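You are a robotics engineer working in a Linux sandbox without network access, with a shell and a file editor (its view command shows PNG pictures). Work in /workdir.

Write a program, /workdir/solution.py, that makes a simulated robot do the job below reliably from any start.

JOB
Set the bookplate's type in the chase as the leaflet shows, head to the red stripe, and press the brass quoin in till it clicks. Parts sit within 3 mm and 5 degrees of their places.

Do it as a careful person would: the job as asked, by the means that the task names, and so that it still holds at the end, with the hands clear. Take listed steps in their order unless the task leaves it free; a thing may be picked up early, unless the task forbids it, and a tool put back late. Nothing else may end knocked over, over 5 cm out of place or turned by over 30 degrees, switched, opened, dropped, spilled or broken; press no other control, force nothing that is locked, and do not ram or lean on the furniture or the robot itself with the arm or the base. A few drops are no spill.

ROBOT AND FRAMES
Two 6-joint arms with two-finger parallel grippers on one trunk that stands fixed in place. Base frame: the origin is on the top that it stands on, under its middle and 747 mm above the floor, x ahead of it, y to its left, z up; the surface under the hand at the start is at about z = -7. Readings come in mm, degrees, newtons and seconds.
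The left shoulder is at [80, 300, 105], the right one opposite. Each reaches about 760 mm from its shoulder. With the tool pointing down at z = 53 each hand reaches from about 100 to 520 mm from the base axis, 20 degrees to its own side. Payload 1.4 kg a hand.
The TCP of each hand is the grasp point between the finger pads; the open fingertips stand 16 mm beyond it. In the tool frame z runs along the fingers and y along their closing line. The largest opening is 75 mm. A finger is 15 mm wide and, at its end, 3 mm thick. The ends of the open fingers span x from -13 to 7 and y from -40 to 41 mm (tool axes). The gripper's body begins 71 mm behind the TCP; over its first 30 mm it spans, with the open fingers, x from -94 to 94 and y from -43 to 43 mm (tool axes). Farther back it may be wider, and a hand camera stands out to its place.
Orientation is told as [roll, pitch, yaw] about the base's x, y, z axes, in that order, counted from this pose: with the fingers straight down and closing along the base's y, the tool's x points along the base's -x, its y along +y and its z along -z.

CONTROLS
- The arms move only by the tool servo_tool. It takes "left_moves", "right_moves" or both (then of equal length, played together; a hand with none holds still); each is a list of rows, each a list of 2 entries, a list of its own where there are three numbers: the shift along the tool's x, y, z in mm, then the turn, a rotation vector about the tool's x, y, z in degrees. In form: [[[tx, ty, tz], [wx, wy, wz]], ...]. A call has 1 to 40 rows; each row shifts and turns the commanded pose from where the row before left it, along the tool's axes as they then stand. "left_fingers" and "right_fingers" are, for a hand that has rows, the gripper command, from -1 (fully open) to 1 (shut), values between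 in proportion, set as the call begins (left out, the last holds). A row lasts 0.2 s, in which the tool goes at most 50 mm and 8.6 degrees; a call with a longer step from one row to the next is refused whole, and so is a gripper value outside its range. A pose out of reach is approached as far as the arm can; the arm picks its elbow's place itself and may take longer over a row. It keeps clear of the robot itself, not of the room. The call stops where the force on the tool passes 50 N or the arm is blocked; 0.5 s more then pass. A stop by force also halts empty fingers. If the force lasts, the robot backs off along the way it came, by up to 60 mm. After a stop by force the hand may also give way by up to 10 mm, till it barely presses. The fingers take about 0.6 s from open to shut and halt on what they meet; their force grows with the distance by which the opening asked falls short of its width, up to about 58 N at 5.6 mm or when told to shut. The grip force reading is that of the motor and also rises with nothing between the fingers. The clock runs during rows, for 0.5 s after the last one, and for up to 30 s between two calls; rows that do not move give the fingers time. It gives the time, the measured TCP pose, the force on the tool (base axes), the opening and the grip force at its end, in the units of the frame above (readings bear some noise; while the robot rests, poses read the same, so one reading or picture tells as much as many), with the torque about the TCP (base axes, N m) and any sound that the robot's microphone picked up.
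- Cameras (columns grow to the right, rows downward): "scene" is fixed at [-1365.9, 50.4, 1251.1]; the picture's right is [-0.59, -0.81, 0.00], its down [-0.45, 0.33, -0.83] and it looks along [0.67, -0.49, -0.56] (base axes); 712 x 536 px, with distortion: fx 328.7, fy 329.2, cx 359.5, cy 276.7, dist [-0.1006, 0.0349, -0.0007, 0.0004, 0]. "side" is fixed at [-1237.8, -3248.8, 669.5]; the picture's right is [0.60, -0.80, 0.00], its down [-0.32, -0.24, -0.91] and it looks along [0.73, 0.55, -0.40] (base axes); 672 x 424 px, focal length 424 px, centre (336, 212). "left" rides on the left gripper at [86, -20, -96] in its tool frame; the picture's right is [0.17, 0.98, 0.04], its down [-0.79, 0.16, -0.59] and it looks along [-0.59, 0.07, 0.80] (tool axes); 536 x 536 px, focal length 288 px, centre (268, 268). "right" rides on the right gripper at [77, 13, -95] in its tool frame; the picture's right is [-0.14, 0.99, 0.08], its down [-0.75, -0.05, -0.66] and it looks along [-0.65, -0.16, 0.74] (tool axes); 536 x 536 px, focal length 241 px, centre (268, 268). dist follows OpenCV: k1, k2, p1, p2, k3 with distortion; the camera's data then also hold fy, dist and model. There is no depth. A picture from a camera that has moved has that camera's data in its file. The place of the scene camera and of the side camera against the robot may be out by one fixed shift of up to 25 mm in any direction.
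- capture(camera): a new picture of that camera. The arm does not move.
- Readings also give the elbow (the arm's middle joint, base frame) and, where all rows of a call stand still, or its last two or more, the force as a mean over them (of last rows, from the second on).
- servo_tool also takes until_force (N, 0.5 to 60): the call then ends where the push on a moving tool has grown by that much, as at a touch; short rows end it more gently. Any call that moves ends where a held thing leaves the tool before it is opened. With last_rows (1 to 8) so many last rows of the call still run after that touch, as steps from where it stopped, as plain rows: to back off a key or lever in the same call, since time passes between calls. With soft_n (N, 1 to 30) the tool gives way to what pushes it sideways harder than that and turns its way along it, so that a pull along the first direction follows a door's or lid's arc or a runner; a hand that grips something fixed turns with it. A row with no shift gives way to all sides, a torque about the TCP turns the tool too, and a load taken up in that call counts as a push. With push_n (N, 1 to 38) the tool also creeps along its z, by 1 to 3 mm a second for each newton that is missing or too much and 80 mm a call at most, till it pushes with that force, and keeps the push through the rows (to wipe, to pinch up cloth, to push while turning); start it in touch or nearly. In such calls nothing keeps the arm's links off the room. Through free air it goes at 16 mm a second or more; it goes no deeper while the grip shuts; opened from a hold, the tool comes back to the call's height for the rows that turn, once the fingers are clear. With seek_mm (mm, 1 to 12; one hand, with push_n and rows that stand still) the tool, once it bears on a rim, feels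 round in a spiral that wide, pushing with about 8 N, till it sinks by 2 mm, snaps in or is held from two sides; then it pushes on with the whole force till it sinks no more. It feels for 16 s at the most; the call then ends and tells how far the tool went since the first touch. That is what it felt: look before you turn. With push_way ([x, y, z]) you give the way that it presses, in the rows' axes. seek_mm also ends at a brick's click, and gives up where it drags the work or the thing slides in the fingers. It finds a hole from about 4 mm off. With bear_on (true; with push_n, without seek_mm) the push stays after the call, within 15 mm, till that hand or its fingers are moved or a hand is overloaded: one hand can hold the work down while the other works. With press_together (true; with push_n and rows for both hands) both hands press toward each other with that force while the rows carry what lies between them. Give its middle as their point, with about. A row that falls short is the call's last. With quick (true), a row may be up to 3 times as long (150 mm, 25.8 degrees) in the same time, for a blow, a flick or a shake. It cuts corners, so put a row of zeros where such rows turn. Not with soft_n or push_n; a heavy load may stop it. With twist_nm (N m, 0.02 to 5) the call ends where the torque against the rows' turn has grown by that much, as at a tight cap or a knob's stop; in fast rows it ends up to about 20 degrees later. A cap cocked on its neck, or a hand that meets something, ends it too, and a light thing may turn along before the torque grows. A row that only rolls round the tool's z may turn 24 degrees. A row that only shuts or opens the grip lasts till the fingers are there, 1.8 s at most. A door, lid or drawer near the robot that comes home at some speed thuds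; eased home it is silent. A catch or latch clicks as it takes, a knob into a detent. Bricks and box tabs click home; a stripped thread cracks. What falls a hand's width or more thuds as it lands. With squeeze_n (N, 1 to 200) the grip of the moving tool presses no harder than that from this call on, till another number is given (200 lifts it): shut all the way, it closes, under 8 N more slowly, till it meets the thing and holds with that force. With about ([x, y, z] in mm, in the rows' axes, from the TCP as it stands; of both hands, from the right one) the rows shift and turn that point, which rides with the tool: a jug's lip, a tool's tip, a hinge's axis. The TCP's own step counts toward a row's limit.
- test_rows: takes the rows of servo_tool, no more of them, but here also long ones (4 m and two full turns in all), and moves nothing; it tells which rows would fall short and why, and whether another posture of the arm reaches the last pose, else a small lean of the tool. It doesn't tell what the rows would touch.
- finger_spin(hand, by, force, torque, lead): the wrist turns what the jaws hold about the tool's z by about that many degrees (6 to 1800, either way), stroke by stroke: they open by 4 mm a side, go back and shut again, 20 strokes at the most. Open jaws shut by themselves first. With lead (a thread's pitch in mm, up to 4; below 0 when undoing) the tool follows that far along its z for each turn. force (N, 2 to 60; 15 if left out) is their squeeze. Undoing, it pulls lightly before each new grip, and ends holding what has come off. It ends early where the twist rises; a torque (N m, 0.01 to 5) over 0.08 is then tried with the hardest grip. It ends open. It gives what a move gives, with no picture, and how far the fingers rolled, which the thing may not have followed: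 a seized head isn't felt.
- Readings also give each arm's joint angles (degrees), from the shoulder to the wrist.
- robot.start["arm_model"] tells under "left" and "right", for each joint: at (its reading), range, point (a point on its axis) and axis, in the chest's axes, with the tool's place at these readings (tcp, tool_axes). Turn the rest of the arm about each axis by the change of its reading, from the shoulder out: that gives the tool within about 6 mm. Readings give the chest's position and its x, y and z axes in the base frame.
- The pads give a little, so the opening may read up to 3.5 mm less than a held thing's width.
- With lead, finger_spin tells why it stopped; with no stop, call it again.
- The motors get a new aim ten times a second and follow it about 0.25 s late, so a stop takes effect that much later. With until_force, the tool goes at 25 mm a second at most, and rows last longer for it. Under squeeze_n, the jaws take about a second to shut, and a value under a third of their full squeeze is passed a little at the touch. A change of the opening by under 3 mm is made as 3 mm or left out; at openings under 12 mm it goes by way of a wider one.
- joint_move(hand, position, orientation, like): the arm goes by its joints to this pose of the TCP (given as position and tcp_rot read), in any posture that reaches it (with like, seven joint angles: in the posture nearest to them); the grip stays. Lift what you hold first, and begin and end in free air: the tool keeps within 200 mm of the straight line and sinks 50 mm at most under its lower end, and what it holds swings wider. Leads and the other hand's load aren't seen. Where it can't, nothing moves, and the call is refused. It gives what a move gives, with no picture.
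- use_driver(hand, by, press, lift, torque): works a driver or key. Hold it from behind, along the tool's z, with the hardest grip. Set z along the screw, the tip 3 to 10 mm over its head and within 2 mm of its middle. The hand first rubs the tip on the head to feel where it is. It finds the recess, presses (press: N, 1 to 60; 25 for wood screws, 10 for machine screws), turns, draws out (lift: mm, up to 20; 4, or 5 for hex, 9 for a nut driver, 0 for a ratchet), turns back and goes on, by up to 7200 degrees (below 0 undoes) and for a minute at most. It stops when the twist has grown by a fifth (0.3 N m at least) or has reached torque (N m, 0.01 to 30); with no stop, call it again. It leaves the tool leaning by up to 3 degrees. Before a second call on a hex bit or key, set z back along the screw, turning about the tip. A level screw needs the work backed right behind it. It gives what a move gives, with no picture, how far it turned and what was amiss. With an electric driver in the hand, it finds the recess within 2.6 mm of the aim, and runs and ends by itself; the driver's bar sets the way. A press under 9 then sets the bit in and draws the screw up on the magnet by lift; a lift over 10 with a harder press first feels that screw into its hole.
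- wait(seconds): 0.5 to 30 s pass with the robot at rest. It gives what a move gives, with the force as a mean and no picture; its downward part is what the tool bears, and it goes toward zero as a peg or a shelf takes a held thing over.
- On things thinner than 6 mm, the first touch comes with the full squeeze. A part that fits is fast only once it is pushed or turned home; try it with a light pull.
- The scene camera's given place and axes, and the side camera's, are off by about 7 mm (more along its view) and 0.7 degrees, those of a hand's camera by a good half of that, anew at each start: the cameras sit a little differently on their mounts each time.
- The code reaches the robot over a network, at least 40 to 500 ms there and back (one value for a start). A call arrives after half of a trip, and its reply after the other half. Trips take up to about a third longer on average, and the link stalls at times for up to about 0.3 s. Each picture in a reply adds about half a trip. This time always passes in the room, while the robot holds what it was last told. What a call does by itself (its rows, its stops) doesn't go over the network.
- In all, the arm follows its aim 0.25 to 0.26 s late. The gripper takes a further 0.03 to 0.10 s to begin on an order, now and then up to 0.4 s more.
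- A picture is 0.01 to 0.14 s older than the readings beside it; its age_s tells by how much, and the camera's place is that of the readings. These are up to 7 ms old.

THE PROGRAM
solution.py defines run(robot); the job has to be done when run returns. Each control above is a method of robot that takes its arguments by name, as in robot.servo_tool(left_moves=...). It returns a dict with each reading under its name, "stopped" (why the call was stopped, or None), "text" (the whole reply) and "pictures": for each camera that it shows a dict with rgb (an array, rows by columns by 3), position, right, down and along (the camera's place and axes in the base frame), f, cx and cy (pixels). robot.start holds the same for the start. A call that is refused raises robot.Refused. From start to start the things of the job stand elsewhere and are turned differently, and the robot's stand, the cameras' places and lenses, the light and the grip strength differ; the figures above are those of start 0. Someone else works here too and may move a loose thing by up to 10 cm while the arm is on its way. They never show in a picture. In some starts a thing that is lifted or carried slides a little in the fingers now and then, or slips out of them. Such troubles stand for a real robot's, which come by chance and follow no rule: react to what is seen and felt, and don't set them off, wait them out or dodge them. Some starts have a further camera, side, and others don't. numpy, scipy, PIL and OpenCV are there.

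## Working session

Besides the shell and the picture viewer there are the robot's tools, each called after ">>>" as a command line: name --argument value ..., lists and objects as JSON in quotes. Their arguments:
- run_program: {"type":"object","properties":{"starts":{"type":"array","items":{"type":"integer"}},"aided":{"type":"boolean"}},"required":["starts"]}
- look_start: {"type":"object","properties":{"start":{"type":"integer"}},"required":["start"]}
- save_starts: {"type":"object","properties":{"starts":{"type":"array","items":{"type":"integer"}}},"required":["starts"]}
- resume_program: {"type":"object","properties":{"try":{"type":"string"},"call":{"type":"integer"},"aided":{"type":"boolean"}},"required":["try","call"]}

Start 0 reads:
time: 0.0
left_position: [397.6, 297.7, 137.7]
left_tcp_rot: [-0.2, 0.1, 0.1]
left_ft_force: [-2.7, -0.7, -0.2]
left_torque: [-0.01, -0.03, 0.02]
left_opening: 75.0
left_finger_force: 0.0
left_joint angles: [0.3, 25.1, 0.0, 71.0, 84.0, 89.8, 0.4]
left_elbow: [192.0, 298.9, 344.1]
right_position: [398.3, -297.8, 130.6]
right_tcp_rot: [0.1, -0.1, -0.1]
right_ft_force: [-1.4, 0.5, -0.1]
right_torque: [0.01, 0.0, -0.04]
right_opening: 75.0
right_finger_force: 0.0
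right_joint angles: [0.2, 24.9, 0.0, 72.8, 82.2, 89.9, 0.4]
right_elbow: [190.9, -299.1, 343.9]
chest position: [-0.0, -0.1, 105.0]
chest axes: [[1.0, 0.0, 0.0], [0.0, 1.0, 0.0], [0.0, 0.0, 1.0]]
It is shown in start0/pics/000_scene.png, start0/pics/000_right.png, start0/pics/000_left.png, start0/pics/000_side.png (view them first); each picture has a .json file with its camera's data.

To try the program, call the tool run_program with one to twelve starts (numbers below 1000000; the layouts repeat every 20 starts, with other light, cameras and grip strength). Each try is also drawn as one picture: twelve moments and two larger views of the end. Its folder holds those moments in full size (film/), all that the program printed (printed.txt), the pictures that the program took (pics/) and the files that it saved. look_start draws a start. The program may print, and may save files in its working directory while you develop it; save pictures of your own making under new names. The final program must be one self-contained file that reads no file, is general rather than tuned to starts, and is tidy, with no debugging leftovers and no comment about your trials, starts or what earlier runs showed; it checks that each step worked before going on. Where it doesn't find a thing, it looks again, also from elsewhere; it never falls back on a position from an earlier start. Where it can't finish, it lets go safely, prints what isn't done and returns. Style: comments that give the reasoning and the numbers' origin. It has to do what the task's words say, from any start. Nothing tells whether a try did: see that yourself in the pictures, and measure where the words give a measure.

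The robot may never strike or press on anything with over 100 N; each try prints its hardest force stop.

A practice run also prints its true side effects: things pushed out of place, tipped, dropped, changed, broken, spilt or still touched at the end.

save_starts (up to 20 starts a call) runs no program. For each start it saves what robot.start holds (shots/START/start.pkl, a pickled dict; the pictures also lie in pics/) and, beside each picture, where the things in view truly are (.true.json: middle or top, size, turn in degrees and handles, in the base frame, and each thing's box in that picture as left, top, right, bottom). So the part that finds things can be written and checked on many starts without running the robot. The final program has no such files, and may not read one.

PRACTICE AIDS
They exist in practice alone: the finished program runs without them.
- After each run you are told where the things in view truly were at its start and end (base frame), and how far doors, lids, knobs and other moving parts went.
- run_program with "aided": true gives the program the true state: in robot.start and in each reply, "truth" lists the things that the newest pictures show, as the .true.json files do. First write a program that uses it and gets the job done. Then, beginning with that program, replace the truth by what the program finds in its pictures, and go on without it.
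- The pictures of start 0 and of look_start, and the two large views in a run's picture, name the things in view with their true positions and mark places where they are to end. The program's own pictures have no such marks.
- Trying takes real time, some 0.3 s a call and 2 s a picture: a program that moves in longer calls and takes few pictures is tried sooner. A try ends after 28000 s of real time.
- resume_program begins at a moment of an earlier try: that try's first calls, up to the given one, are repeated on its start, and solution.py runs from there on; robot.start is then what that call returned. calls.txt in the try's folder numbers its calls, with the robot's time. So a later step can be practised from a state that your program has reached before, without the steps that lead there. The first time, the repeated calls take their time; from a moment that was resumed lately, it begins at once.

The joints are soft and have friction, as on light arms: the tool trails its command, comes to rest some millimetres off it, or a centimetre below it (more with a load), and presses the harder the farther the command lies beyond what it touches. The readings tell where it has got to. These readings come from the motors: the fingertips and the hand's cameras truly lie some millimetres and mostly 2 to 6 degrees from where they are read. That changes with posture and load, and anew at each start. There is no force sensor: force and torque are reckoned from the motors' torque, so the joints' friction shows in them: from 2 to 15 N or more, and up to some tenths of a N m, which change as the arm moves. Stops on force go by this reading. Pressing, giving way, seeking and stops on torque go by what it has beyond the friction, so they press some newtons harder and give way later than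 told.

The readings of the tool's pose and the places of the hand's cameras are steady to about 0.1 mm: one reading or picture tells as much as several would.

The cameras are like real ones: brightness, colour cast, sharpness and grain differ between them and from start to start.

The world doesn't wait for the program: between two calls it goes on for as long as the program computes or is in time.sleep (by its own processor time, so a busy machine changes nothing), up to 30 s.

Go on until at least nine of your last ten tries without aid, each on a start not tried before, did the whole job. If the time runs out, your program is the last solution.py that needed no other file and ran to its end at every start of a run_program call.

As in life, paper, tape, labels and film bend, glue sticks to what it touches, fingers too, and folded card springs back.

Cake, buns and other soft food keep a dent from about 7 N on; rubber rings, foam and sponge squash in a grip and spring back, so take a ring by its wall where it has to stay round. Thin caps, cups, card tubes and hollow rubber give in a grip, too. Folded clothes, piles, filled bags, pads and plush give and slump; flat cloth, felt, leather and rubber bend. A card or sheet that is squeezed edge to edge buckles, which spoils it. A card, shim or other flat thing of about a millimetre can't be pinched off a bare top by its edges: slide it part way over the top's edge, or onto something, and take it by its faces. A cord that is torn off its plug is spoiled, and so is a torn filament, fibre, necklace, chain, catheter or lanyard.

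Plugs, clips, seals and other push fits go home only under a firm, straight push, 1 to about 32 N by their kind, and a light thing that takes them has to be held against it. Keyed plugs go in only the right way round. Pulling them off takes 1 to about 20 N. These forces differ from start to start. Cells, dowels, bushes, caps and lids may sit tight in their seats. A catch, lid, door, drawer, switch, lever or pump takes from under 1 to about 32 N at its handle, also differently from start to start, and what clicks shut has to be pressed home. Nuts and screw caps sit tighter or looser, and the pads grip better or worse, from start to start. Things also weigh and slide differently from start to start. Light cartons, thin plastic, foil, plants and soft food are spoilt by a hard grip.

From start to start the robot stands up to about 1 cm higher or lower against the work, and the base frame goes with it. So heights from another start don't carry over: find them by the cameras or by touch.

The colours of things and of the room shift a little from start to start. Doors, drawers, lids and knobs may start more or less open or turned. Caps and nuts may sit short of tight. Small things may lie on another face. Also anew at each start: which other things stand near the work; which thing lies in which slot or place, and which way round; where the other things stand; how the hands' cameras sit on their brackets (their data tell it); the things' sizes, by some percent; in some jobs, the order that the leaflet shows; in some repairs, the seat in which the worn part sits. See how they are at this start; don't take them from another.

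```bash
cd /workdir && ls -laR . | head -50 && for f in start0/pics/*.json; do echo $f; cat $f; echo; done; nproc; free -g; python3 -V
```

```text
.:
total 16
drwxr-xr-x  4 agent agent 4096 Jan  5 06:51 .
drwxr-xr-x 22 root  root  4096 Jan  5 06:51 ..
drwxr-xr-x  2 agent agent 4096 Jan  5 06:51 pics
drwxr-xr-x  3 agent agent 4096 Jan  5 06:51 start0

./pics:
total 8
drwxr-xr-x 2 agent agent 4096 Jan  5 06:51 .
drwxr-xr-x 4 agent agent 4096 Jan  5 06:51 ..

./start0:
total 12
drwxr-xr-x 3 agent agent 4096 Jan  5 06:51 .
drwxr-xr-x 4 agent agent 4096 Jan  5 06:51 ..
drwxr-xr-x 2 agent agent 4096 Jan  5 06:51 pics

./start0/pics:
total 1816
drwxr-xr-x 2 agent agent   4096 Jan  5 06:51 .
drwxr-xr-x 3 agent agent   4096 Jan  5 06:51 ..
-rw-r--r-- 1 agent agent    194 Jan  1  1970 000_left.json
-rw-r--r-- 1 agent agent 417238 Jan  1  1970 000_left.png
-rw-r--r-- 1 agent agent    197 Jan  1  1970 000_right.json
-rw-r--r-- 1 agent agent 453638 Jan  1  1970 000_right.png
-rw-r--r-- 1 agent agent    277 Jan  1  1970 000_scene.json
-rw-r--r-- 1 agent agent 565797 Jan  1  1970 000_scene.png
-rw-r--r-- 1 agent agent    198 Jan  1  1970 000_side.json
-rw-r--r-- 1 agent agent 391556 Jan  1  1970 000_side.png
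start0/pics/000_left.json
{"position": [311.2, 277.0, 233.6], "right": [-0.1735, 0.9839, -0.0429], "down": [0.7884, 0.1648, 0.5928], "along": [0.5903, 0.069, -0.8042], "f": 288.4, "cx": 268.0, "cy": 268.0, "age_s": 0.07}
start0/pics/000_right.json
{"position": [322.2, -285.0, 224.7], "right": [0.1446, 0.9862, -0.0808], "down": [0.7443, -0.0545, 0.6657], "along": [0.652, -0.1563, -0.7419], "f": 241.1, "cx": 268.0, "cy": 268.0, "age_s": 0.085}
start0/pics/000_scene.json
{"position": [-1365.9, 50.4, 1251.1], "right": [-0.5904, -0.8071, 0.0], "down": [-0.4546, 0.3325, -0.8263], "along": [0.6669, -0.4878, -0.5633], "f": 328.7, "cx": 359.5, "cy": 276.7, "fy": 329.2, "dist": [-0.1006, 0.0349, -0.0007, 0.0004, 0], "model": "radial", "age_s": 0.064}
start0/pics/000_side.json
{"position": [-1237.8, -3248.8, 669.5], "right": [0.6021, -0.7984, 0.0], "down": [-0.3225, -0.2432, -0.9148], "along": [0.7304, 0.5508, -0.404], "f": 424.5, "cx": 336.0, "cy": 212.0, "age_s": 0.092}
2
               total        used        free      shared  buff/cache   available
Mem:               3           0           3           0           0           3
Swap:              0           0           0
Python 3.13.15
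```

View /workdir/start0/pics/000_scene.png

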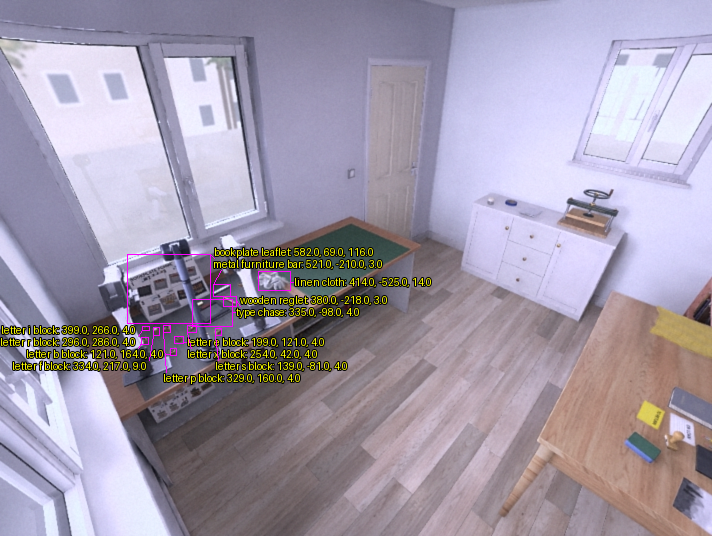

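View /workdir/start0/pics/000_right.png

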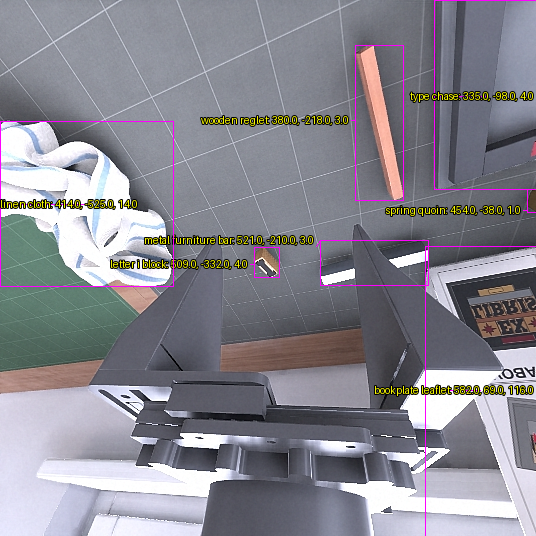

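View /workdir/start0/pics/000_left.png

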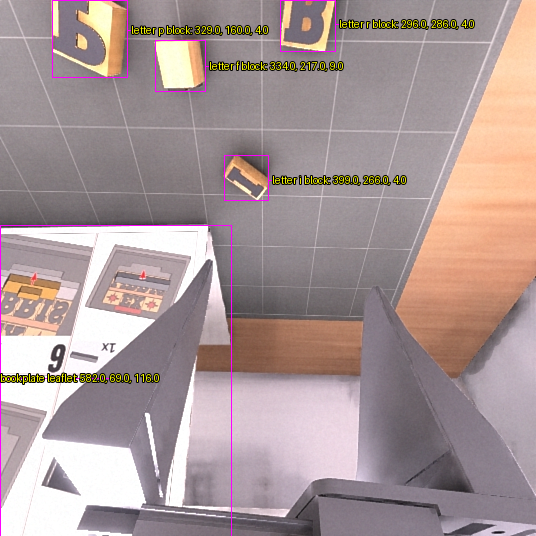

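View /workdir/start0/pics/000_side.png

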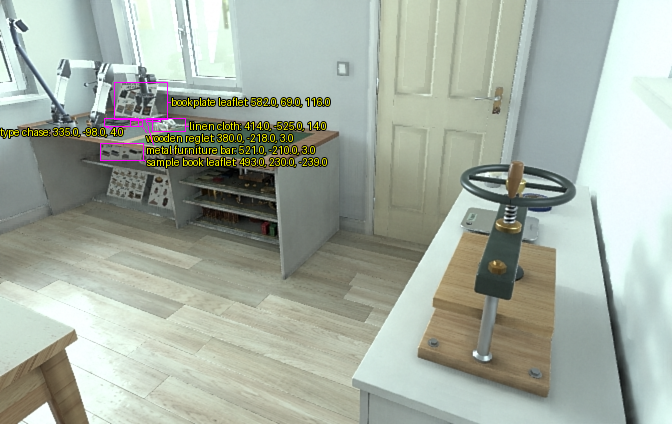

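>>> save_starts --starts '[0,1,2,3,4,5,6,7,8,9,10,11,12,13,14,15,16,17,18,19]'

```text
shots/0: start.pkl, pics/000_scene.true.json, pics/000_right.true.json, pics/000_left.true.json, pics/000_side.true.json
shots/1: start.pkl, pics/000_scene.true.json, pics/000_right.true.json, pics/000_left.true.json, pics/000_side.true.json
shots/2: start.pkl, pics/000_scene.true.json, pics/000_right.true.json, pics/000_left.true.json, pics/000_side.true.json
shots/3: start.pkl, pics/000_scene.true.json, pics/000_right.true.json, pics/000_left.true.json, pics/000_side.true.json
shots/4: start.pkl, pics/000_scene.true.json, pics/000_right.true.json, pics/000_left.true.json, pics/000_side.true.json
shots/5: start.pkl, pics/000_scene.true.json, pics/000_right.true.json, pics/000_left.true.json, pics/000_side.true.json
shots/6: start.pkl, pics/000_scene.true.json, pics/000_right.true.json, pics/000_left.true.json, pics/000_side.true.json
shots/7: start.pkl, pics/000_scene.true.json, pics/000_right.true.json, pics/000_left.true.json, pics/000_side.true.json
shots/8: start.pkl, pics/000_scene.true.json, pics/000_right.true.json, pics/000_left.true.json, pics/000_side.true.json
shots/9: start.pkl, pics/000_scene.true.json, pics/000_right.true.json, pics/000_left.true.json, pics/000_side.true.json
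shots/10: start.pkl, pics/000_scene.true.json, pics/000_right.true.json, pics/000_left.true.json, pics/000_side.true.json
shots/11: start.pkl, pics/000_scene.true.json, pics/000_right.true.json, pics/000_left.true.json, pics/000_side.true.json
shots/12: start.pkl, pics/000_scene.true.json, pics/000_right.true.json, pics/000_left.true.json
shots/13: start.pkl, pics/000_scene.true.json, pics/000_right.true.json, pics/000_left.true.json, pics/000_side.true.json
shots/14: start.pkl, pics/000_scene.true.json, pics/000_right.true.json, pics/000_left.true.json, pics/000_side.true.json
shots/15: start.pkl, pics/000_scene.true.json, pics/000_right.true.json, pics/000_left.true.json
shots/16: start.pkl, pics/000_scene.true.json, pics/000_right.true.json, pics/000_left.true.json, pics/000_side.true.json
shots/17: start.pkl, pics/000_scene.true.json, pics/000_right.true.json, pics/000_left.true.json, pics/000_side.true.json
shots/18: start.pkl, pics/000_scene.true.json, pics/000_right.true.json, pics/000_left.true.json, pics/000_side.true.json
shots/19: start.pkl, pics/000_scene.true.json, pics/000_right.true.json, pics/000_left.true.json, pics/000_side.true.json
```

>>> look_start --start 1

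```text
time: 0.0
left_position: [398.5, 298.0, 131.1]
left_tcp_rot: [-0.2, -0.1, 0.1]
left_ft_force: [-0.2, -1.5, -0.1]
left_torque: [-0.01, 0.0, 0.0]
left_opening: 74.9
left_finger_force: 0.0
left_joint angles: [0.2, 25.0, 0.0, 72.6, 82.3, 89.8, 0.3]
left_elbow: [190.9, 299.0, 344.0]
right_position: [399.4, -297.7, 130.5]
right_tcp_rot: [0.2, -0.3, -0.1]
right_ft_force: [-1.2, 0.3, 0.0]
right_torque: [0.02, -0.01, -0.03]
right_opening: 74.9
right_finger_force: 0.0
right_joint angles: [0.2, 24.9, 0.0, 72.8, 82.0, 89.8, 0.4]
right_elbow: [191.0, -299.0, 345.1]
chest position: [-0.1, 0.0, 105.0]
chest axes: [[1.0, 0.0, 0.0], [0.0, 1.0, 0.0], [0.0, 0.0, 1.0]]
pictures: runs/002_start1/pics/000_scene.png, runs/002_start1/pics/000_right.png, runs/002_start1/pics/000_left.png, runs/002_start1/pics/000_side.png
```

```bash
cd /workdir && ls shots/0 shots/0/pics; for c in scene right left side; do cat shots/0/pics/000_$c.true.json; echo; done; python3 -c "
import pickle
s=pickle.load(open('shots/0/start.pkl','rb'))
for k,v in s.items():
    if k=='pictures':
        for c,p in v.items(): print(c,{a:(b.shape if a=='rgb' else b) for a,b in p.items()})
    else: print(k,v)
"; pip list 2>/dev/null; which gcc g++ cc clang
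```

```text
shots/0:
pics
start.pkl

shots/0/pics:
000_left.json
000_left.png
000_left.true.json
000_right.json
000_right.png
000_right.true.json
000_scene.json
000_scene.png
000_scene.true.json
000_side.json
000_side.png
000_side.true.json
{"time_s": 0.0, "things": [{"name": "type chase", "centre": [335.0, -98.0, 4.0], "size": [174.0, 159.0, 22.0], "yaw": -75.0, "tilt": 0, "foot_top_z": [-7.0, 15.0], "box": [192, 299, 232, 326]}, {"name": "letter e block", "centre": [199.0, 121.0, 4.0], "size": [22.0, 32.0, 21.0], "yaw": 127.0, "tilt": 0, "foot_top_z": [-7.0, 14.0], "box": [174, 336, 183, 343]}, {"name": "letter x block", "centre": [254.0, 42.0, 4.0], "size": [25.0, 32.0, 21.0], "yaw": 27.0, "tilt": 0, "foot_top_z": [-7.0, 14.0], "box": [187, 325, 196, 332]}, {"name": "letter i block", "centre": [399.0, 266.0, 4.0], "size": [13.0, 32.0, 21.0], "yaw": -26.0, "tilt": 0, "foot_top_z": [-7.0, 14.0], "box": [142, 326, 149, 330]}, {"name": "letter b block", "centre": [121.0, 164.0, 4.0], "size": [24.0, 32.0, 21.0], "yaw": 69.0, "tilt": 0, "foot_top_z": [-7.0, 14.0], "box": [170, 348, 176, 355]}, {"name": "letter r block", "centre": [296.0, 286.0, 4.0], "size": [26.0, 32.0, 21.0], "yaw": -86.0, "tilt": 0, "foot_top_z": [-7.0, 14.0], "box": [141, 337, 148, 344]}, {"name": "letter i block", "centre": [509.0, -332.0, 4.0], "size": [13.0, 32.0, 21.0], "yaw": -60.0, "tilt": 0, "foot_top_z": [-7.0, 14.0]}, {"name": "letter s block", "centre": [139.0, -81.0, 4.0], "size": [20.0, 32.0, 21.0], "yaw": -153.0, "tilt": 0, "foot_top_z": [-7.0, 14.0], "box": [215, 328, 221, 335]}, {"name": "wooden reglet", "centre": [380.0, -218.0, 3.0], "size": [117.0, 8.0, 19.0], "yaw": -159.0, "tilt": 0, "foot_top_z": [-7.0, 12.0], "box": [223, 296, 236, 306]}, {"name": "metal furniture bar", "centre":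 [521.0, -210.0, 3.0], "size": [117.0, 16.0, 19.0], "yaw": -74.0, "tilt": 0, "foot_top_z": [-7.0, 12.0], "box": [213, 284, 230, 296]}, {"name": "spring quoin", "centre": [454.0, -38.0, 1.0], "size": [65.0, 15.0, 32.0], "yaw": 106.0, "tilt": 90, "foot_top_z": [-7.0, 8.0]}, {"name": "letter f block", "centre": [334.0, 217.0, 9.0], "size": [18.0, 32.0, 23.0], "yaw": -77.0, "tilt": 90, "foot_top_z": [-7.0, 25.0], "box": [153, 327, 159, 335]}, {"name": "letter p block", "centre": [329.0, 160.0, 4.0], "size": [31.0, 35.0, 22.0], "yaw": -103.0, "tilt": 0, "foot_top_z": [-7.0, 16.0], "box": [163, 325, 170, 332]}, {"name": "linen cloth", "centre": [414.0, -525.0, 14.0], "corners": [[329.0, -613.0, 9.0], [531.0, -597.0, 0.0], [513.0, -460.0, 12.0], [354.0, -471.0, 10.0]], "top_z": 65.0, "own_corners": [[384.0, -521.0, -6.0], [329.0, -613.0, 9.0], [532.0, -549.0, -6.0], [430.0, -457.0, -6.0]], "lies_open": 0.25, "box": [258, 271, 290, 290]}, {"name": "bookplate leaflet", "centre": [582.0, 69.0, 116.0], "size": [388.0, 178.0, 245.0], "yaw": -77.0, "tilt": 0, "foot_top_z": [-7.0, 238.0], "box": [127, 254, 210, 323]}, {"name": "sample book leaflet", "centre": [493.0, 230.0, -239.0], "size": [388.0, 178.0, 245.0], "yaw": -51.0, "tilt": 0, "foot_top_z": [-362.0, -117.0]}]}
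{"time_s": 0.0, "things": [{"name": "type chase", "centre": [335.0, -98.0, 4.0], "size": [174.0, 159.0, 22.0], "yaw": -75.0, "tilt": 0, "foot_top_z": [-7.0, 15.0], "box": [434, 0, 536, 189]}, {"name": "letter e block", "centre": [199.0, 121.0, 4.0], "size": [22.0, 32.0, 21.0], "yaw": 127.0, "tilt": 0, "foot_top_z": [-7.0, 14.0]}, {"name": "letter x block", "centre": [254.0, 42.0, 4.0], "size": [25.0, 32.0, 21.0], "yaw": 27.0, "tilt": 0, "foot_top_z": [-7.0, 14.0]}, {"name": "letter i block", "centre": [399.0, 266.0, 4.0], "size": [13.0, 32.0, 21.0], "yaw": -26.0, "tilt": 0, "foot_top_z": [-7.0, 14.0]}, {"name": "letter b block", "centre": [121.0, 164.0, 4.0], "size": [24.0, 32.0, 21.0], "yaw": 69.0, "tilt": 0, "foot_top_z": [-7.0, 14.0]}, {"name": "letter r block", "centre": [296.0, 286.0, 4.0], "size": [26.0, 32.0, 21.0], "yaw": -86.0, "tilt": 0, "foot_top_z": [-7.0, 14.0]}, {"name": "letter i block", "centre": [509.0, -332.0, 4.0], "size": [13.0, 32.0, 21.0], "yaw": -60.0, "tilt": 0, "foot_top_z": [-7.0, 14.0], "box": [254, 247, 279, 277]}, {"name": "letter s block", "centre": [139.0, -81.0, 4.0], "size": [20.0, 32.0, 21.0], "yaw": -153.0, "tilt": 0, "foot_top_z": [-7.0, 14.0]}, {"name": "wooden reglet", "centre": [380.0, -218.0, 3.0], "size": [117.0, 8.0, 19.0], "yaw": -159.0, "tilt": 0, "foot_top_z": [-7.0, 12.0], "box": [355, 45, 403, 200]}, {"name": "metal furniture bar", "centre": [521.0, -210.0, 3.0], "size": [117.0, 16.0, 19.0], "yaw": -74.0, "tilt": 0, "foot_top_z": [-7.0, 12.0], "box": [320, 240, 428, 285]}, {"name": "spring quoin", "centre": [454.0, -38.0, 1.0], "size": [65.0, 15.0, 32.0], "yaw": 106.0, "tilt": 90, "foot_top_z": [-7.0, 8.0], "box": [527, 189, 536, 212]}, {"name": "letter f block", "centre": [334.0, 217.0, 9.0], "size": [18.0, 32.0, 23.0], "yaw":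 -77.0, "tilt": 90, "foot_top_z": [-7.0, 25.0]}, {"name": "letter p block", "centre": [329.0, 160.0, 4.0], "size": [31.0, 35.0, 22.0], "yaw": -103.0, "tilt": 0, "foot_top_z": [-7.0, 16.0]}, {"name": "linen cloth", "centre": [414.0, -525.0, 14.0], "corners": [[329.0, -613.0, 9.0], [531.0, -597.0, 0.0], [513.0, -460.0, 12.0], [354.0, -471.0, 10.0]], "top_z": 65.0, "own_corners": [[384.0, -521.0, -6.0], [329.0, -613.0, 9.0], [532.0, -549.0, -6.0], [430.0, -457.0, -6.0]], "lies_open": 0.25, "box": [0, 121, 173, 286]}, {"name": "bookplate leaflet", "centre": [582.0, 69.0, 116.0], "size": [388.0, 178.0, 245.0], "yaw": -77.0, "tilt": 0, "foot_top_z": [-7.0, 238.0], "box": [425, 246, 536, 536]}, {"name": "sample book leaflet", "centre": [493.0, 230.0, -239.0], "size": [388.0, 178.0, 245.0], "yaw": -51.0, "tilt": 0, "foot_top_z": [-362.0, -117.0]}]}
{"time_s": 0.0, "things": [{"name": "type chase", "centre": [335.0, -98.0, 4.0], "size": [174.0, 159.0, 22.0], "yaw": -75.0, "tilt": 0, "foot_top_z": [-7.0, 15.0]}, {"name": "letter e block", "centre": [199.0, 121.0, 4.0], "size": [22.0, 32.0, 21.0], "yaw": 127.0, "tilt": 0, "foot_top_z": [-7.0, 14.0]}, {"name": "letter x block", "centre": [254.0, 42.0, 4.0], "size": [25.0, 32.0, 21.0], "yaw": 27.0, "tilt": 0, "foot_top_z": [-7.0, 14.0]}, {"name": "letter i block", "centre": [399.0, 266.0, 4.0], "size": [13.0, 32.0, 21.0], "yaw": -26.0, "tilt": 0, "foot_top_z": [-7.0, 14.0], "box": [224, 155, 268, 200]}, {"name": "letter b block", "centre": [121.0, 164.0, 4.0], "size": [24.0, 32.0, 21.0], "yaw": 69.0, "tilt": 0, "foot_top_z": [-7.0, 14.0]}, {"name": "letter r block", "centre": [296.0, 286.0, 4.0], "size": [26.0, 32.0, 21.0], "yaw": -86.0, "tilt": 0, "foot_top_z": [-7.0, 14.0], "box": [280, 0, 335, 51]}, {"name": "letter i block", "centre":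 [509.0, -332.0, 4.0], "size": [13.0, 32.0, 21.0], "yaw": -60.0, "tilt": 0, "foot_top_z": [-7.0, 14.0]}, {"name": "letter s block", "centre": [139.0, -81.0, 4.0], "size": [20.0, 32.0, 21.0], "yaw": -153.0, "tilt": 0, "foot_top_z": [-7.0, 14.0]}, {"name": "wooden reglet", "centre": [380.0, -218.0, 3.0], "size": [117.0, 8.0, 19.0], "yaw": -159.0, "tilt": 0, "foot_top_z": [-7.0, 12.0]}, {"name": "metal furniture bar", "centre": [521.0, -210.0, 3.0], "size": [117.0, 16.0, 19.0], "yaw": -74.0, "tilt": 0, "foot_top_z": [-7.0, 12.0]}, {"name": "spring quoin", "centre": [454.0, -38.0, 1.0], "size": [65.0, 15.0, 32.0], "yaw": 106.0, "tilt": 90, "foot_top_z": [-7.0, 8.0]}, {"name": "letter f block", "centre": [334.0, 217.0, 9.0], "size": [18.0, 32.0, 23.0], "yaw": -77.0, "tilt": 90, "foot_top_z": [-7.0, 25.0], "box": [155, 40, 205, 91]}, {"name": "letter p block", "centre": [329.0, 160.0, 4.0], "size": [31.0, 35.0, 22.0], "yaw": -103.0, "tilt": 0, "foot_top_z": [-7.0, 16.0], "box": [52, 0, 127, 77]}, {"name": "linen cloth", "centre": [414.0, -525.0, 14.0], "corners": [[329.0, -613.0, 9.0], [531.0, -597.0, 0.0], [513.0, -460.0, 12.0], [354.0, -471.0, 10.0]], "top_z": 65.0, "own_corners": [[384.0, -521.0, -6.0], [329.0, -613.0, 9.0], [532.0, -549.0, -6.0], [430.0, -457.0, -6.0]], "lies_open": 0.25}, {"name": "bookplate leaflet", "centre": [582.0, 69.0, 116.0], "size": [388.0, 178.0, 245.0], "yaw": -77.0, "tilt": 0, "foot_top_z": [-7.0, 238.0], "box": [0, 225, 231, 536]}, {"name": "sample book leaflet", "centre": [493.0, 230.0, -239.0], "size": [388.0, 178.0, 245.0], "yaw": -51.0, "tilt": 0, "foot_top_z": [-362.0, -117.0]}]}
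{"time_s": 0.0, "things": [{"name": "type chase", "centre": [335.0, -98.0, 4.0], "size": [174.0, 159.0, 22.0], "yaw": -75.0, "tilt": 0, "foot_top_z": [-7.0, 15.0], "box": [104, 118, 138, 126]}, {"name": "letter e block", "centre": [199.0, 121.0, 4.0], "size": [22.0, 32.0, 21.0], "yaw": 127.0, "tilt": 0, "foot_top_z": [-7.0, 14.0]}, {"name": "letter x block", "centre": [254.0, 42.0, 4.0], "size": [25.0, 32.0, 21.0], "yaw": 27.0, "tilt": 0, "foot_top_z": [-7.0, 14.0]}, {"name": "letter i block", "centre": [399.0, 266.0, 4.0], "size": [13.0, 32.0, 21.0], "yaw": -26.0, "tilt": 0, "foot_top_z": [-7.0, 14.0]}, {"name": "letter b block", "centre": [121.0, 164.0, 4.0], "size": [24.0, 32.0, 21.0], "yaw": 69.0, "tilt": 0, "foot_top_z": [-7.0, 14.0]}, {"name": "letter r block", "centre": [296.0, 286.0, 4.0], "size": [26.0, 32.0, 21.0], "yaw": -86.0, "tilt": 0, "foot_top_z": [-7.0, 14.0]}, {"name": "letter i block", "centre": [509.0, -332.0, 4.0], "size": [13.0, 32.0, 21.0], "yaw": -60.0, "tilt": 0, "foot_top_z": [-7.0, 14.0]}, {"name": "letter s block", "centre": [139.0, -81.0, 4.0], "size": [20.0, 32.0, 21.0], "yaw": -153.0, "tilt": 0, "foot_top_z": [-7.0, 14.0]}, {"name": "wooden reglet", "centre": [380.0, -218.0, 3.0], "size": [117.0, 8.0, 19.0], "yaw": -159.0, "tilt": 0, "foot_top_z": [-7.0, 12.0], "box": [130, 120, 142, 126]}, {"name": "metal furniture bar", "centre": [521.0, -210.0, 3.0], "size": [117.0, 16.0, 19.0], "yaw": -74.0, "tilt": 0, "foot_top_z": [-7.0, 12.0], "box": [146, 118, 160, 121]}, {"name": "spring quoin", "centre": [454.0, -38.0, 1.0], "size": [65.0, 15.0, 32.0], "yaw": 106.0, "tilt": 90, "foot_top_z": [-7.0, 8.0]}, {"name": "letter f block", "centre": [334.0, 217.0, 9.0], "size": [18.0, 32.0, 23.0], "yaw": -77.0, "tilt": 90, "foot_top_z": [-7.0, 25.0]}, {"name":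 "letter p block", "centre": [329.0, 160.0, 4.0], "size": [31.0, 35.0, 22.0], "yaw": -103.0, "tilt": 0, "foot_top_z": [-7.0, 16.0]}, {"name": "linen cloth", "centre": [414.0, -525.0, 14.0], "corners": [[329.0, -613.0, 9.0], [531.0, -597.0, 0.0], [513.0, -460.0, 12.0], [354.0, -471.0, 10.0]], "top_z": 65.0, "own_corners": [[384.0, -521.0, -6.0], [329.0, -613.0, 9.0], [532.0, -549.0, -6.0], [430.0, -457.0, -6.0]], "lies_open": 0.25, "box": [152, 118, 185, 131]}, {"name": "bookplate leaflet", "centre": [582.0, 69.0, 116.0], "size": [388.0, 178.0, 245.0], "yaw": -77.0, "tilt": 0, "foot_top_z": [-7.0, 238.0], "box": [114, 82, 167, 119]}, {"name": "sample book leaflet", "centre": [493.0, 230.0, -239.0], "size": [388.0, 178.0, 245.0], "yaw": -51.0, "tilt": 0, "foot_top_z": [-362.0, -117.0], "box": [100, 143, 143, 160]}]}
stopped None
text time: 0.0
left_position: [397.6, 297.7, 137.7]
left_tcp_rot: [-0.2, 0.1, 0.1]
left_ft_force: [-2.7, -0.7, -0.2]
left_torque: [-0.01, -0.03, 0.02]
left_opening: 75.0
left_finger_force: 0.0
left_joint angles: [0.3, 25.1, 0.0, 71.0, 84.0, 89.8, 0.4]
left_elbow: [192.0, 298.9, 344.1]
right_position: [398.3, -297.8, 130.6]
right_tcp_rot: [0.1, -0.1, -0.1]
right_ft_force: [-1.4, 0.5, -0.1]
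right_torque: [0.01, 0.0, -0.04]
right_opening: 75.0
right_finger_force: 0.0
right_joint angles: [0.2, 24.9, 0.0, 72.8, 82.2, 89.9, 0.4]
right_elbow: [190.9, -299.1, 343.9]
chest position: [-0.0, -0.1, 105.0]
chest axes: [[1.0, 0.0, 0.0], [0.0, 1.0, 0.0], [0.0, 0.0, 1.0]]
time 0.0
left_position [397.6, 297.7, 137.7]
left_tcp_rot [-0.2, 0.1, 0.1]
left_ft_force [-2.7, -0.7, -0.2]
left_torque [-0.01, -0.03, 0.02]
left_opening 75.0
left_finger_force 0.0
left_joint angles [0.3, 25.1, 0.0, 71.0, 84.0, 89.8, 0.4]
left_elbow [192.0, 298.9, 344.1]
right_position [398.3, -297.8, 130.6]
right_tcp_rot [0.1, -0.1, -0.1]
right_ft_force [-1.4, 0.5, -0.1]
right_torque [0.01, 0.0, -0.04]
right_opening 75.0
right_finger_force 0.0
right_joint angles [0.2, 24.9, 0.0, 72.8, 82.2, 89.9, 0.4]
right_elbow [190.9, -299.1, 343.9]
chest position [-0.0, -0.1, 105.0]
chest axes [[1.0, 0.0, 0.0], [0.0, 1.0, 0.0], [0.0, 0.0, 1.0]]
scene {'position': array([-1365.9,    50.4,  1251.1]), 'right': array([-0.5904, -0.8071,  0.    ]), 'down': array([-0.4546,  0.3325, -0.8263]), 'along': array([ 0.6669, -0.4878, -0.5633]), 'f': 328.7, 'cx': 359.5, 'cy': 276.7, 'fy': 329.2, 'dist': array([-0.1006,  0.0349, -0.0007,  0.0004,  0.    ]), 'model': 'radial', 'age_s': 0.064, 'rgb': (536, 712, 3)}
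right {'position': array([ 322.2, -285. ,  224.7]), 'right': array([ 0.1446,  0.9862, -0.0808]), 'down': array([ 0.7443, -0.0545,  0.6657]), 'along': array([ 0.652 , -0.1563, -0.7419]), 'f': 241.1, 'cx': 268.0, 'cy': 268.0, 'age_s': 0.085, 'rgb': (536, 536, 3)}
left {'position': array([311.2, 277. , 233.6]), 'right': array([-0.1735,  0.9839, -0.0429]), 'down': array([0.7884, 0.1648, 0.5928]), 'along': array([ 0.5903,  0.069 , -0.8042]), 'f': 288.4, 'cx': 268.0, 'cy': 268.0, 'age_s': 0.07, 'rgb': (536, 536, 3)}
side {'position': array([-1237.8, -3248.8,   669.5]), 'right': array([ 0.6021, -0.7984,  0.    ]), 'down': array([-0.3225, -0.2432, -0.9148]), 'along': array([ 0.7304,  0.5508, -0.404 ]), 'f': 424.5, 'cx': 336.0, 'cy': 212.0, 'age_s': 0.092, 'rgb': (424, 672, 3)}
arm_model {'left': {'at': [0.26, 25.08, 0.0, 70.98, 84.0, 89.8, 0.4], 'range': [[-148.0, 173.0], [-88.0, 118.0], [0.0, 0.0], [2.0, 175.0], [-88.0, 88.0], [2.0, 178.0], [-118.0, 118.0]], 'point': [[60.0, 300.0, -40.9], [80.0, 299.9, 0.0], [80.0, 299.9, 0.0], [191.9, 299.4, 239.1], [441.9, 298.2, 272.9], [481.3, 298.1, 198.9], [441.7, 298.1, 163.6]], 'axis': [[0.0, 0.0, -1.0], [0.0045, 1.0, 0.0], [0.0, 0.0, 0.0], [0.0045, 1.0, 0.0], [0.0045, 1.0, 0.0], [1.0, -0.0045, -0.0011], [0.0011, 0.0035, 1.0]], 'slides': [False, False, False, False, False, False, False], 'tcp': [397.6, 297.6, 32.7], 'tool_axes': [[-1.0, -0.0025, 0.0011], [-0.0025, 1.0, -0.0035], [-0.0011, -0.0035, -1.0]]}, 'right': {'at': [0.24, 24.91, 0.0, 72.78, 82.21, 89.85, 0.37], 'range': [[-148.0, 173.0], [-88.0, 118.0], [0.0, 0.0], [2.0, 175.0], [-88.0, 88.0], [2.0, 178.0], [-118.0, 118.0]], 'point': [[60.0, -300.0, -40.9], [80.0, -299.9, 0.0], [80.0, -299.9, 0.0], [191.2, -299.4, 239.5], [442.0, -298.4, 266.1], [481.7, -298.2, 192.2], [442.2, -298.3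, 156.8]], 'axis': [[0.0, 0.0, 1.0], [-0.0042, 1.0, 0.0], [0.0, 0.0, 0.0], [-0.0042, 1.0, 0.0], [-0.0042, 1.0, 0.0], [-1.0, -0.0042, -0.0018], [0.0018, 0.0025, -1.0]], 'slides': [False, False, False, False, False, False, False], 'tcp': [398.5, -297.9, 25.7], 'tool_axes': [[-1.0, 0.0022, -0.0017], [0.0022, 1.0, 0.0025], [0.0018, 0.0025, -1.0]]}}which: no gcc in (/usr/local/sbin:/usr/local/bin:/usr/sbin:/usr/bin:/sbin:/bin)
which: no g++ in (/usr/local/sbin:/usr/local/bin:/usr/sbin:/usr/bin:/sbin:/bin)
which: no cc in (/usr/local/sbin:/usr/local/bin:/usr/sbin:/usr/bin:/sbin:/bin)
which: no clang in (/usr/local/sbin:/usr/local/bin:/usr/sbin:/usr/bin:/sbin:/bin)
```

View /workdir/runs/002_start1/pics/000_right.png

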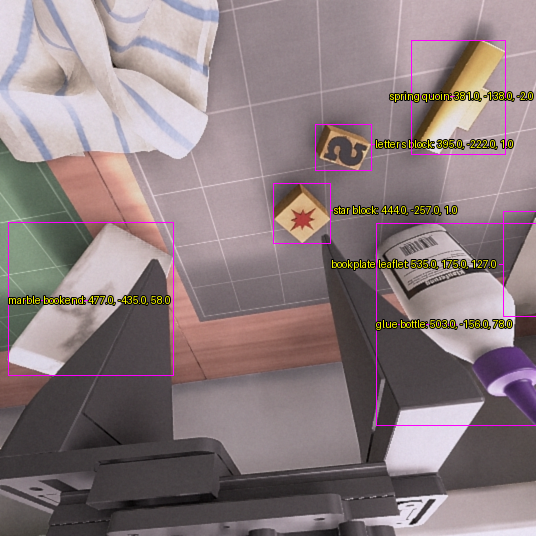

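View /workdir/runs/002_start1/pics/000_left.png

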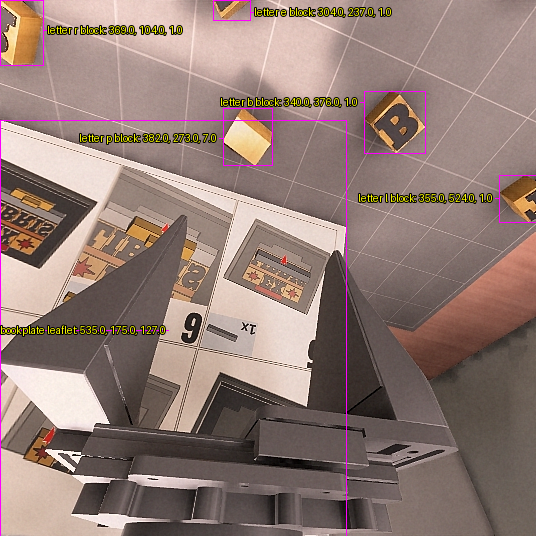

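```bash
cd /workdir && python3 -c "
import numpy, scipy, cv2, PIL; print(numpy.__version__, scipy.__version__, cv2.__version__, PIL.__version__)
import pkgutil; print([m.name for m in pkgutil.iter_modules() if 'site-packages' in str(m.module_finder)])
"
mkdir -p dev; cat > dev/lay.py <<'E'
import json,glob,sys
import numpy as np, cv2
def things(s):
    out={}
    for f in glob.glob(f'/workdir/shots/{s}/pics/*.true.json'):
        for t in json.load(open(f))['things']:
            out[(t['name'],tuple(t.get('centre',t.get('top',[0]))))]=t
    return list(out.values())
if __name__=='__main__':
    ims=[]
    for s in range(20):
        T=things(s)
        im=np.full((400,700,3),255,np.uint8)
        P=lambda p:(int(350-p[1]/2),int(380-p[0]/2))
        for y in(300,-300): cv2.circle(im,P((60,y)),20,(0,0,0),1)
        cv2.putText(im,str(s),(5,20),0,.7,(0,0,0),2)
        for t in T:
            if t['centre'][2]<-50: continue
            if 'size' in t:
                a=np.radians(t.get('yaw',0));sx,sy=t['size'][:2]
                R=np.array([[np.cos(a),-np.sin(a)],[np.sin(a),np.cos(a)]])
                c=[np.array(t['centre'][:2])+R@[i*sx/2,j*sy/2] for i,j in((1,1),(1,-1),(-1,-1),(-1,1))]
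                if 'chase' in t['name']: cv2.line(im,P(c[0]),P(c[3]),(0,0,255),3)
            else: c=t['corners']
            col=(0,0,255) if t.get('tilt',0)>20 else (0,120,0)
            cv2.polylines(im,[np.array([P(p) for p in c])],True,col,1)
            n=t['name'].replace('letter ','').replace(' block','')
            cv2.putText(im,n[:14],P(t['centre']),0,.4,(200,0,0),1)
        cv2.rectangle(im,(0,0),(699,399),(0,0,0))
        ims.append(im)
    for k in range(2):
        cv2.imwrite(f'/workdir/pics/lay{k}.png',np.vstack([np.hstack(ims[k*10+2*i:k*10+2*i+2]) for i in range(5)]))
E
python3 dev/lay.py; python3 -c "
import sys; sys.path.insert(0,'dev')
from lay import *
for s in range(20):
    T=things(s)
    print(s,'|'.join(t['name'].replace('letter ','').replace(' block','')+('*' if t.get('tilt',0)>20 else '') for t in sorted(T,key=lambda t:('block' not in t['name'],t['name'])) if abs(t['centre'][1])<900 and -200<t['centre'][0] and t['centre'][2]>-50))
"
```

```text
2.3.5 1.16.1 4.12.0 12.3.0
['OpenGL', 'PIL', 'absl', 'etils', 'fsspec', 'glfw', 'importlib_resources', 'mujoco', 'numpy', 'scipy', 'typing_extensions', 'zipp']
0 b|e|f*|i|i|p|r|s|x|bookplate leaflet|linen cloth|metal furniture bar|spring quoin*|type chase|wooden reglet
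1 b|e|l|p*|r|s|x|star|star|bookplate leaflet|glue bottle|marble bookend|metal furniture bar|spring quoin*|type chase|wooden reglet
2 b|e|f*|i|i|l|p|r|s|x|star|star|metal furniture bar|spring quoin*|type chase|wooden reglet
3 b|e|f|i|i|l|p*|r|x|star|star|bookplate leaflet|metal furniture bar|spring quoin*|type chase|wooden reglet
4 b|e|f|i|l|p|r|s|x|star|star|metal furniture bar|spray bottle|spring quoin*|type chase|wooden reglet
5 b|e|f|i|i|p*|r|s|x|star|bookplate leaflet|linen cloth|metal furniture bar|spring quoin*|type chase|wooden reglet
6 b|e|f*|i|i|l|p|r|s|x|star|glue bottle|metal furniture bar|spring quoin*|type chase|wooden reglet
7 b|f*|i|i|l|p|r|s|x|star|star|linen cloth|metal furniture bar|spring quoin*|type chase|wooden reglet
8 b|e|f|i|i|l|p|r|x|star|star|linen cloth|metal furniture bar|spring quoin*|type chase|wooden reglet
9 b|e|f|i|i|l|p|r|s|x|star|star|metal furniture bar|spring quoin*|type chase|wooden reglet
10 b|e|f|i|i|l|p|r|s|x|star|star|metal furniture bar|spring quoin*|type chase|wooden reglet
11 b|e|f*|i|i|l|p|r|s|x|star|linen cloth|metal furniture bar|spring quoin*|type chase|wooden reglet
12 b|e|f|i|i|l|p|r|s|x|star|star|metal furniture bar|spring quoin*|type chase|wooden reglet
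13 b|e|f|i|i|p|r|s|x|star|star|linen cloth|metal furniture bar|spring quoin*|type chase|wooden reglet
14 b|e|f*|p|r|s|x|star|star|bookplate leaflet|linen cloth|metal furniture bar|spring quoin*|type chase|wooden reglet
15 f|i|l|p|star|bookplate leaflet|linen cloth|marble bookend|marble bookend|metal furniture bar|spring quoin*|type chase|wooden reglet
16 e|i|i|l|p|r|s|x|star|star|bookplate leaflet|linen cloth|metal furniture bar|spring quoin*|type chase|wooden reglet
17 b|f*|i|i|p|r|s|x|star|glue bottle|linen cloth|marble bookend|metal furniture bar|spring quoin*|type chase|wooden reglet
18 b|i|l|p*|star|star|bookplate leaflet|glue bottle|linen cloth|metal furniture bar|spring quoin*|type chase|wooden reglet
19 b|e|f|i|l|p|r|s|star|star|bookplate leaflet|linen cloth|metal furniture bar|spring quoin*|type chase|wooden reglet
```

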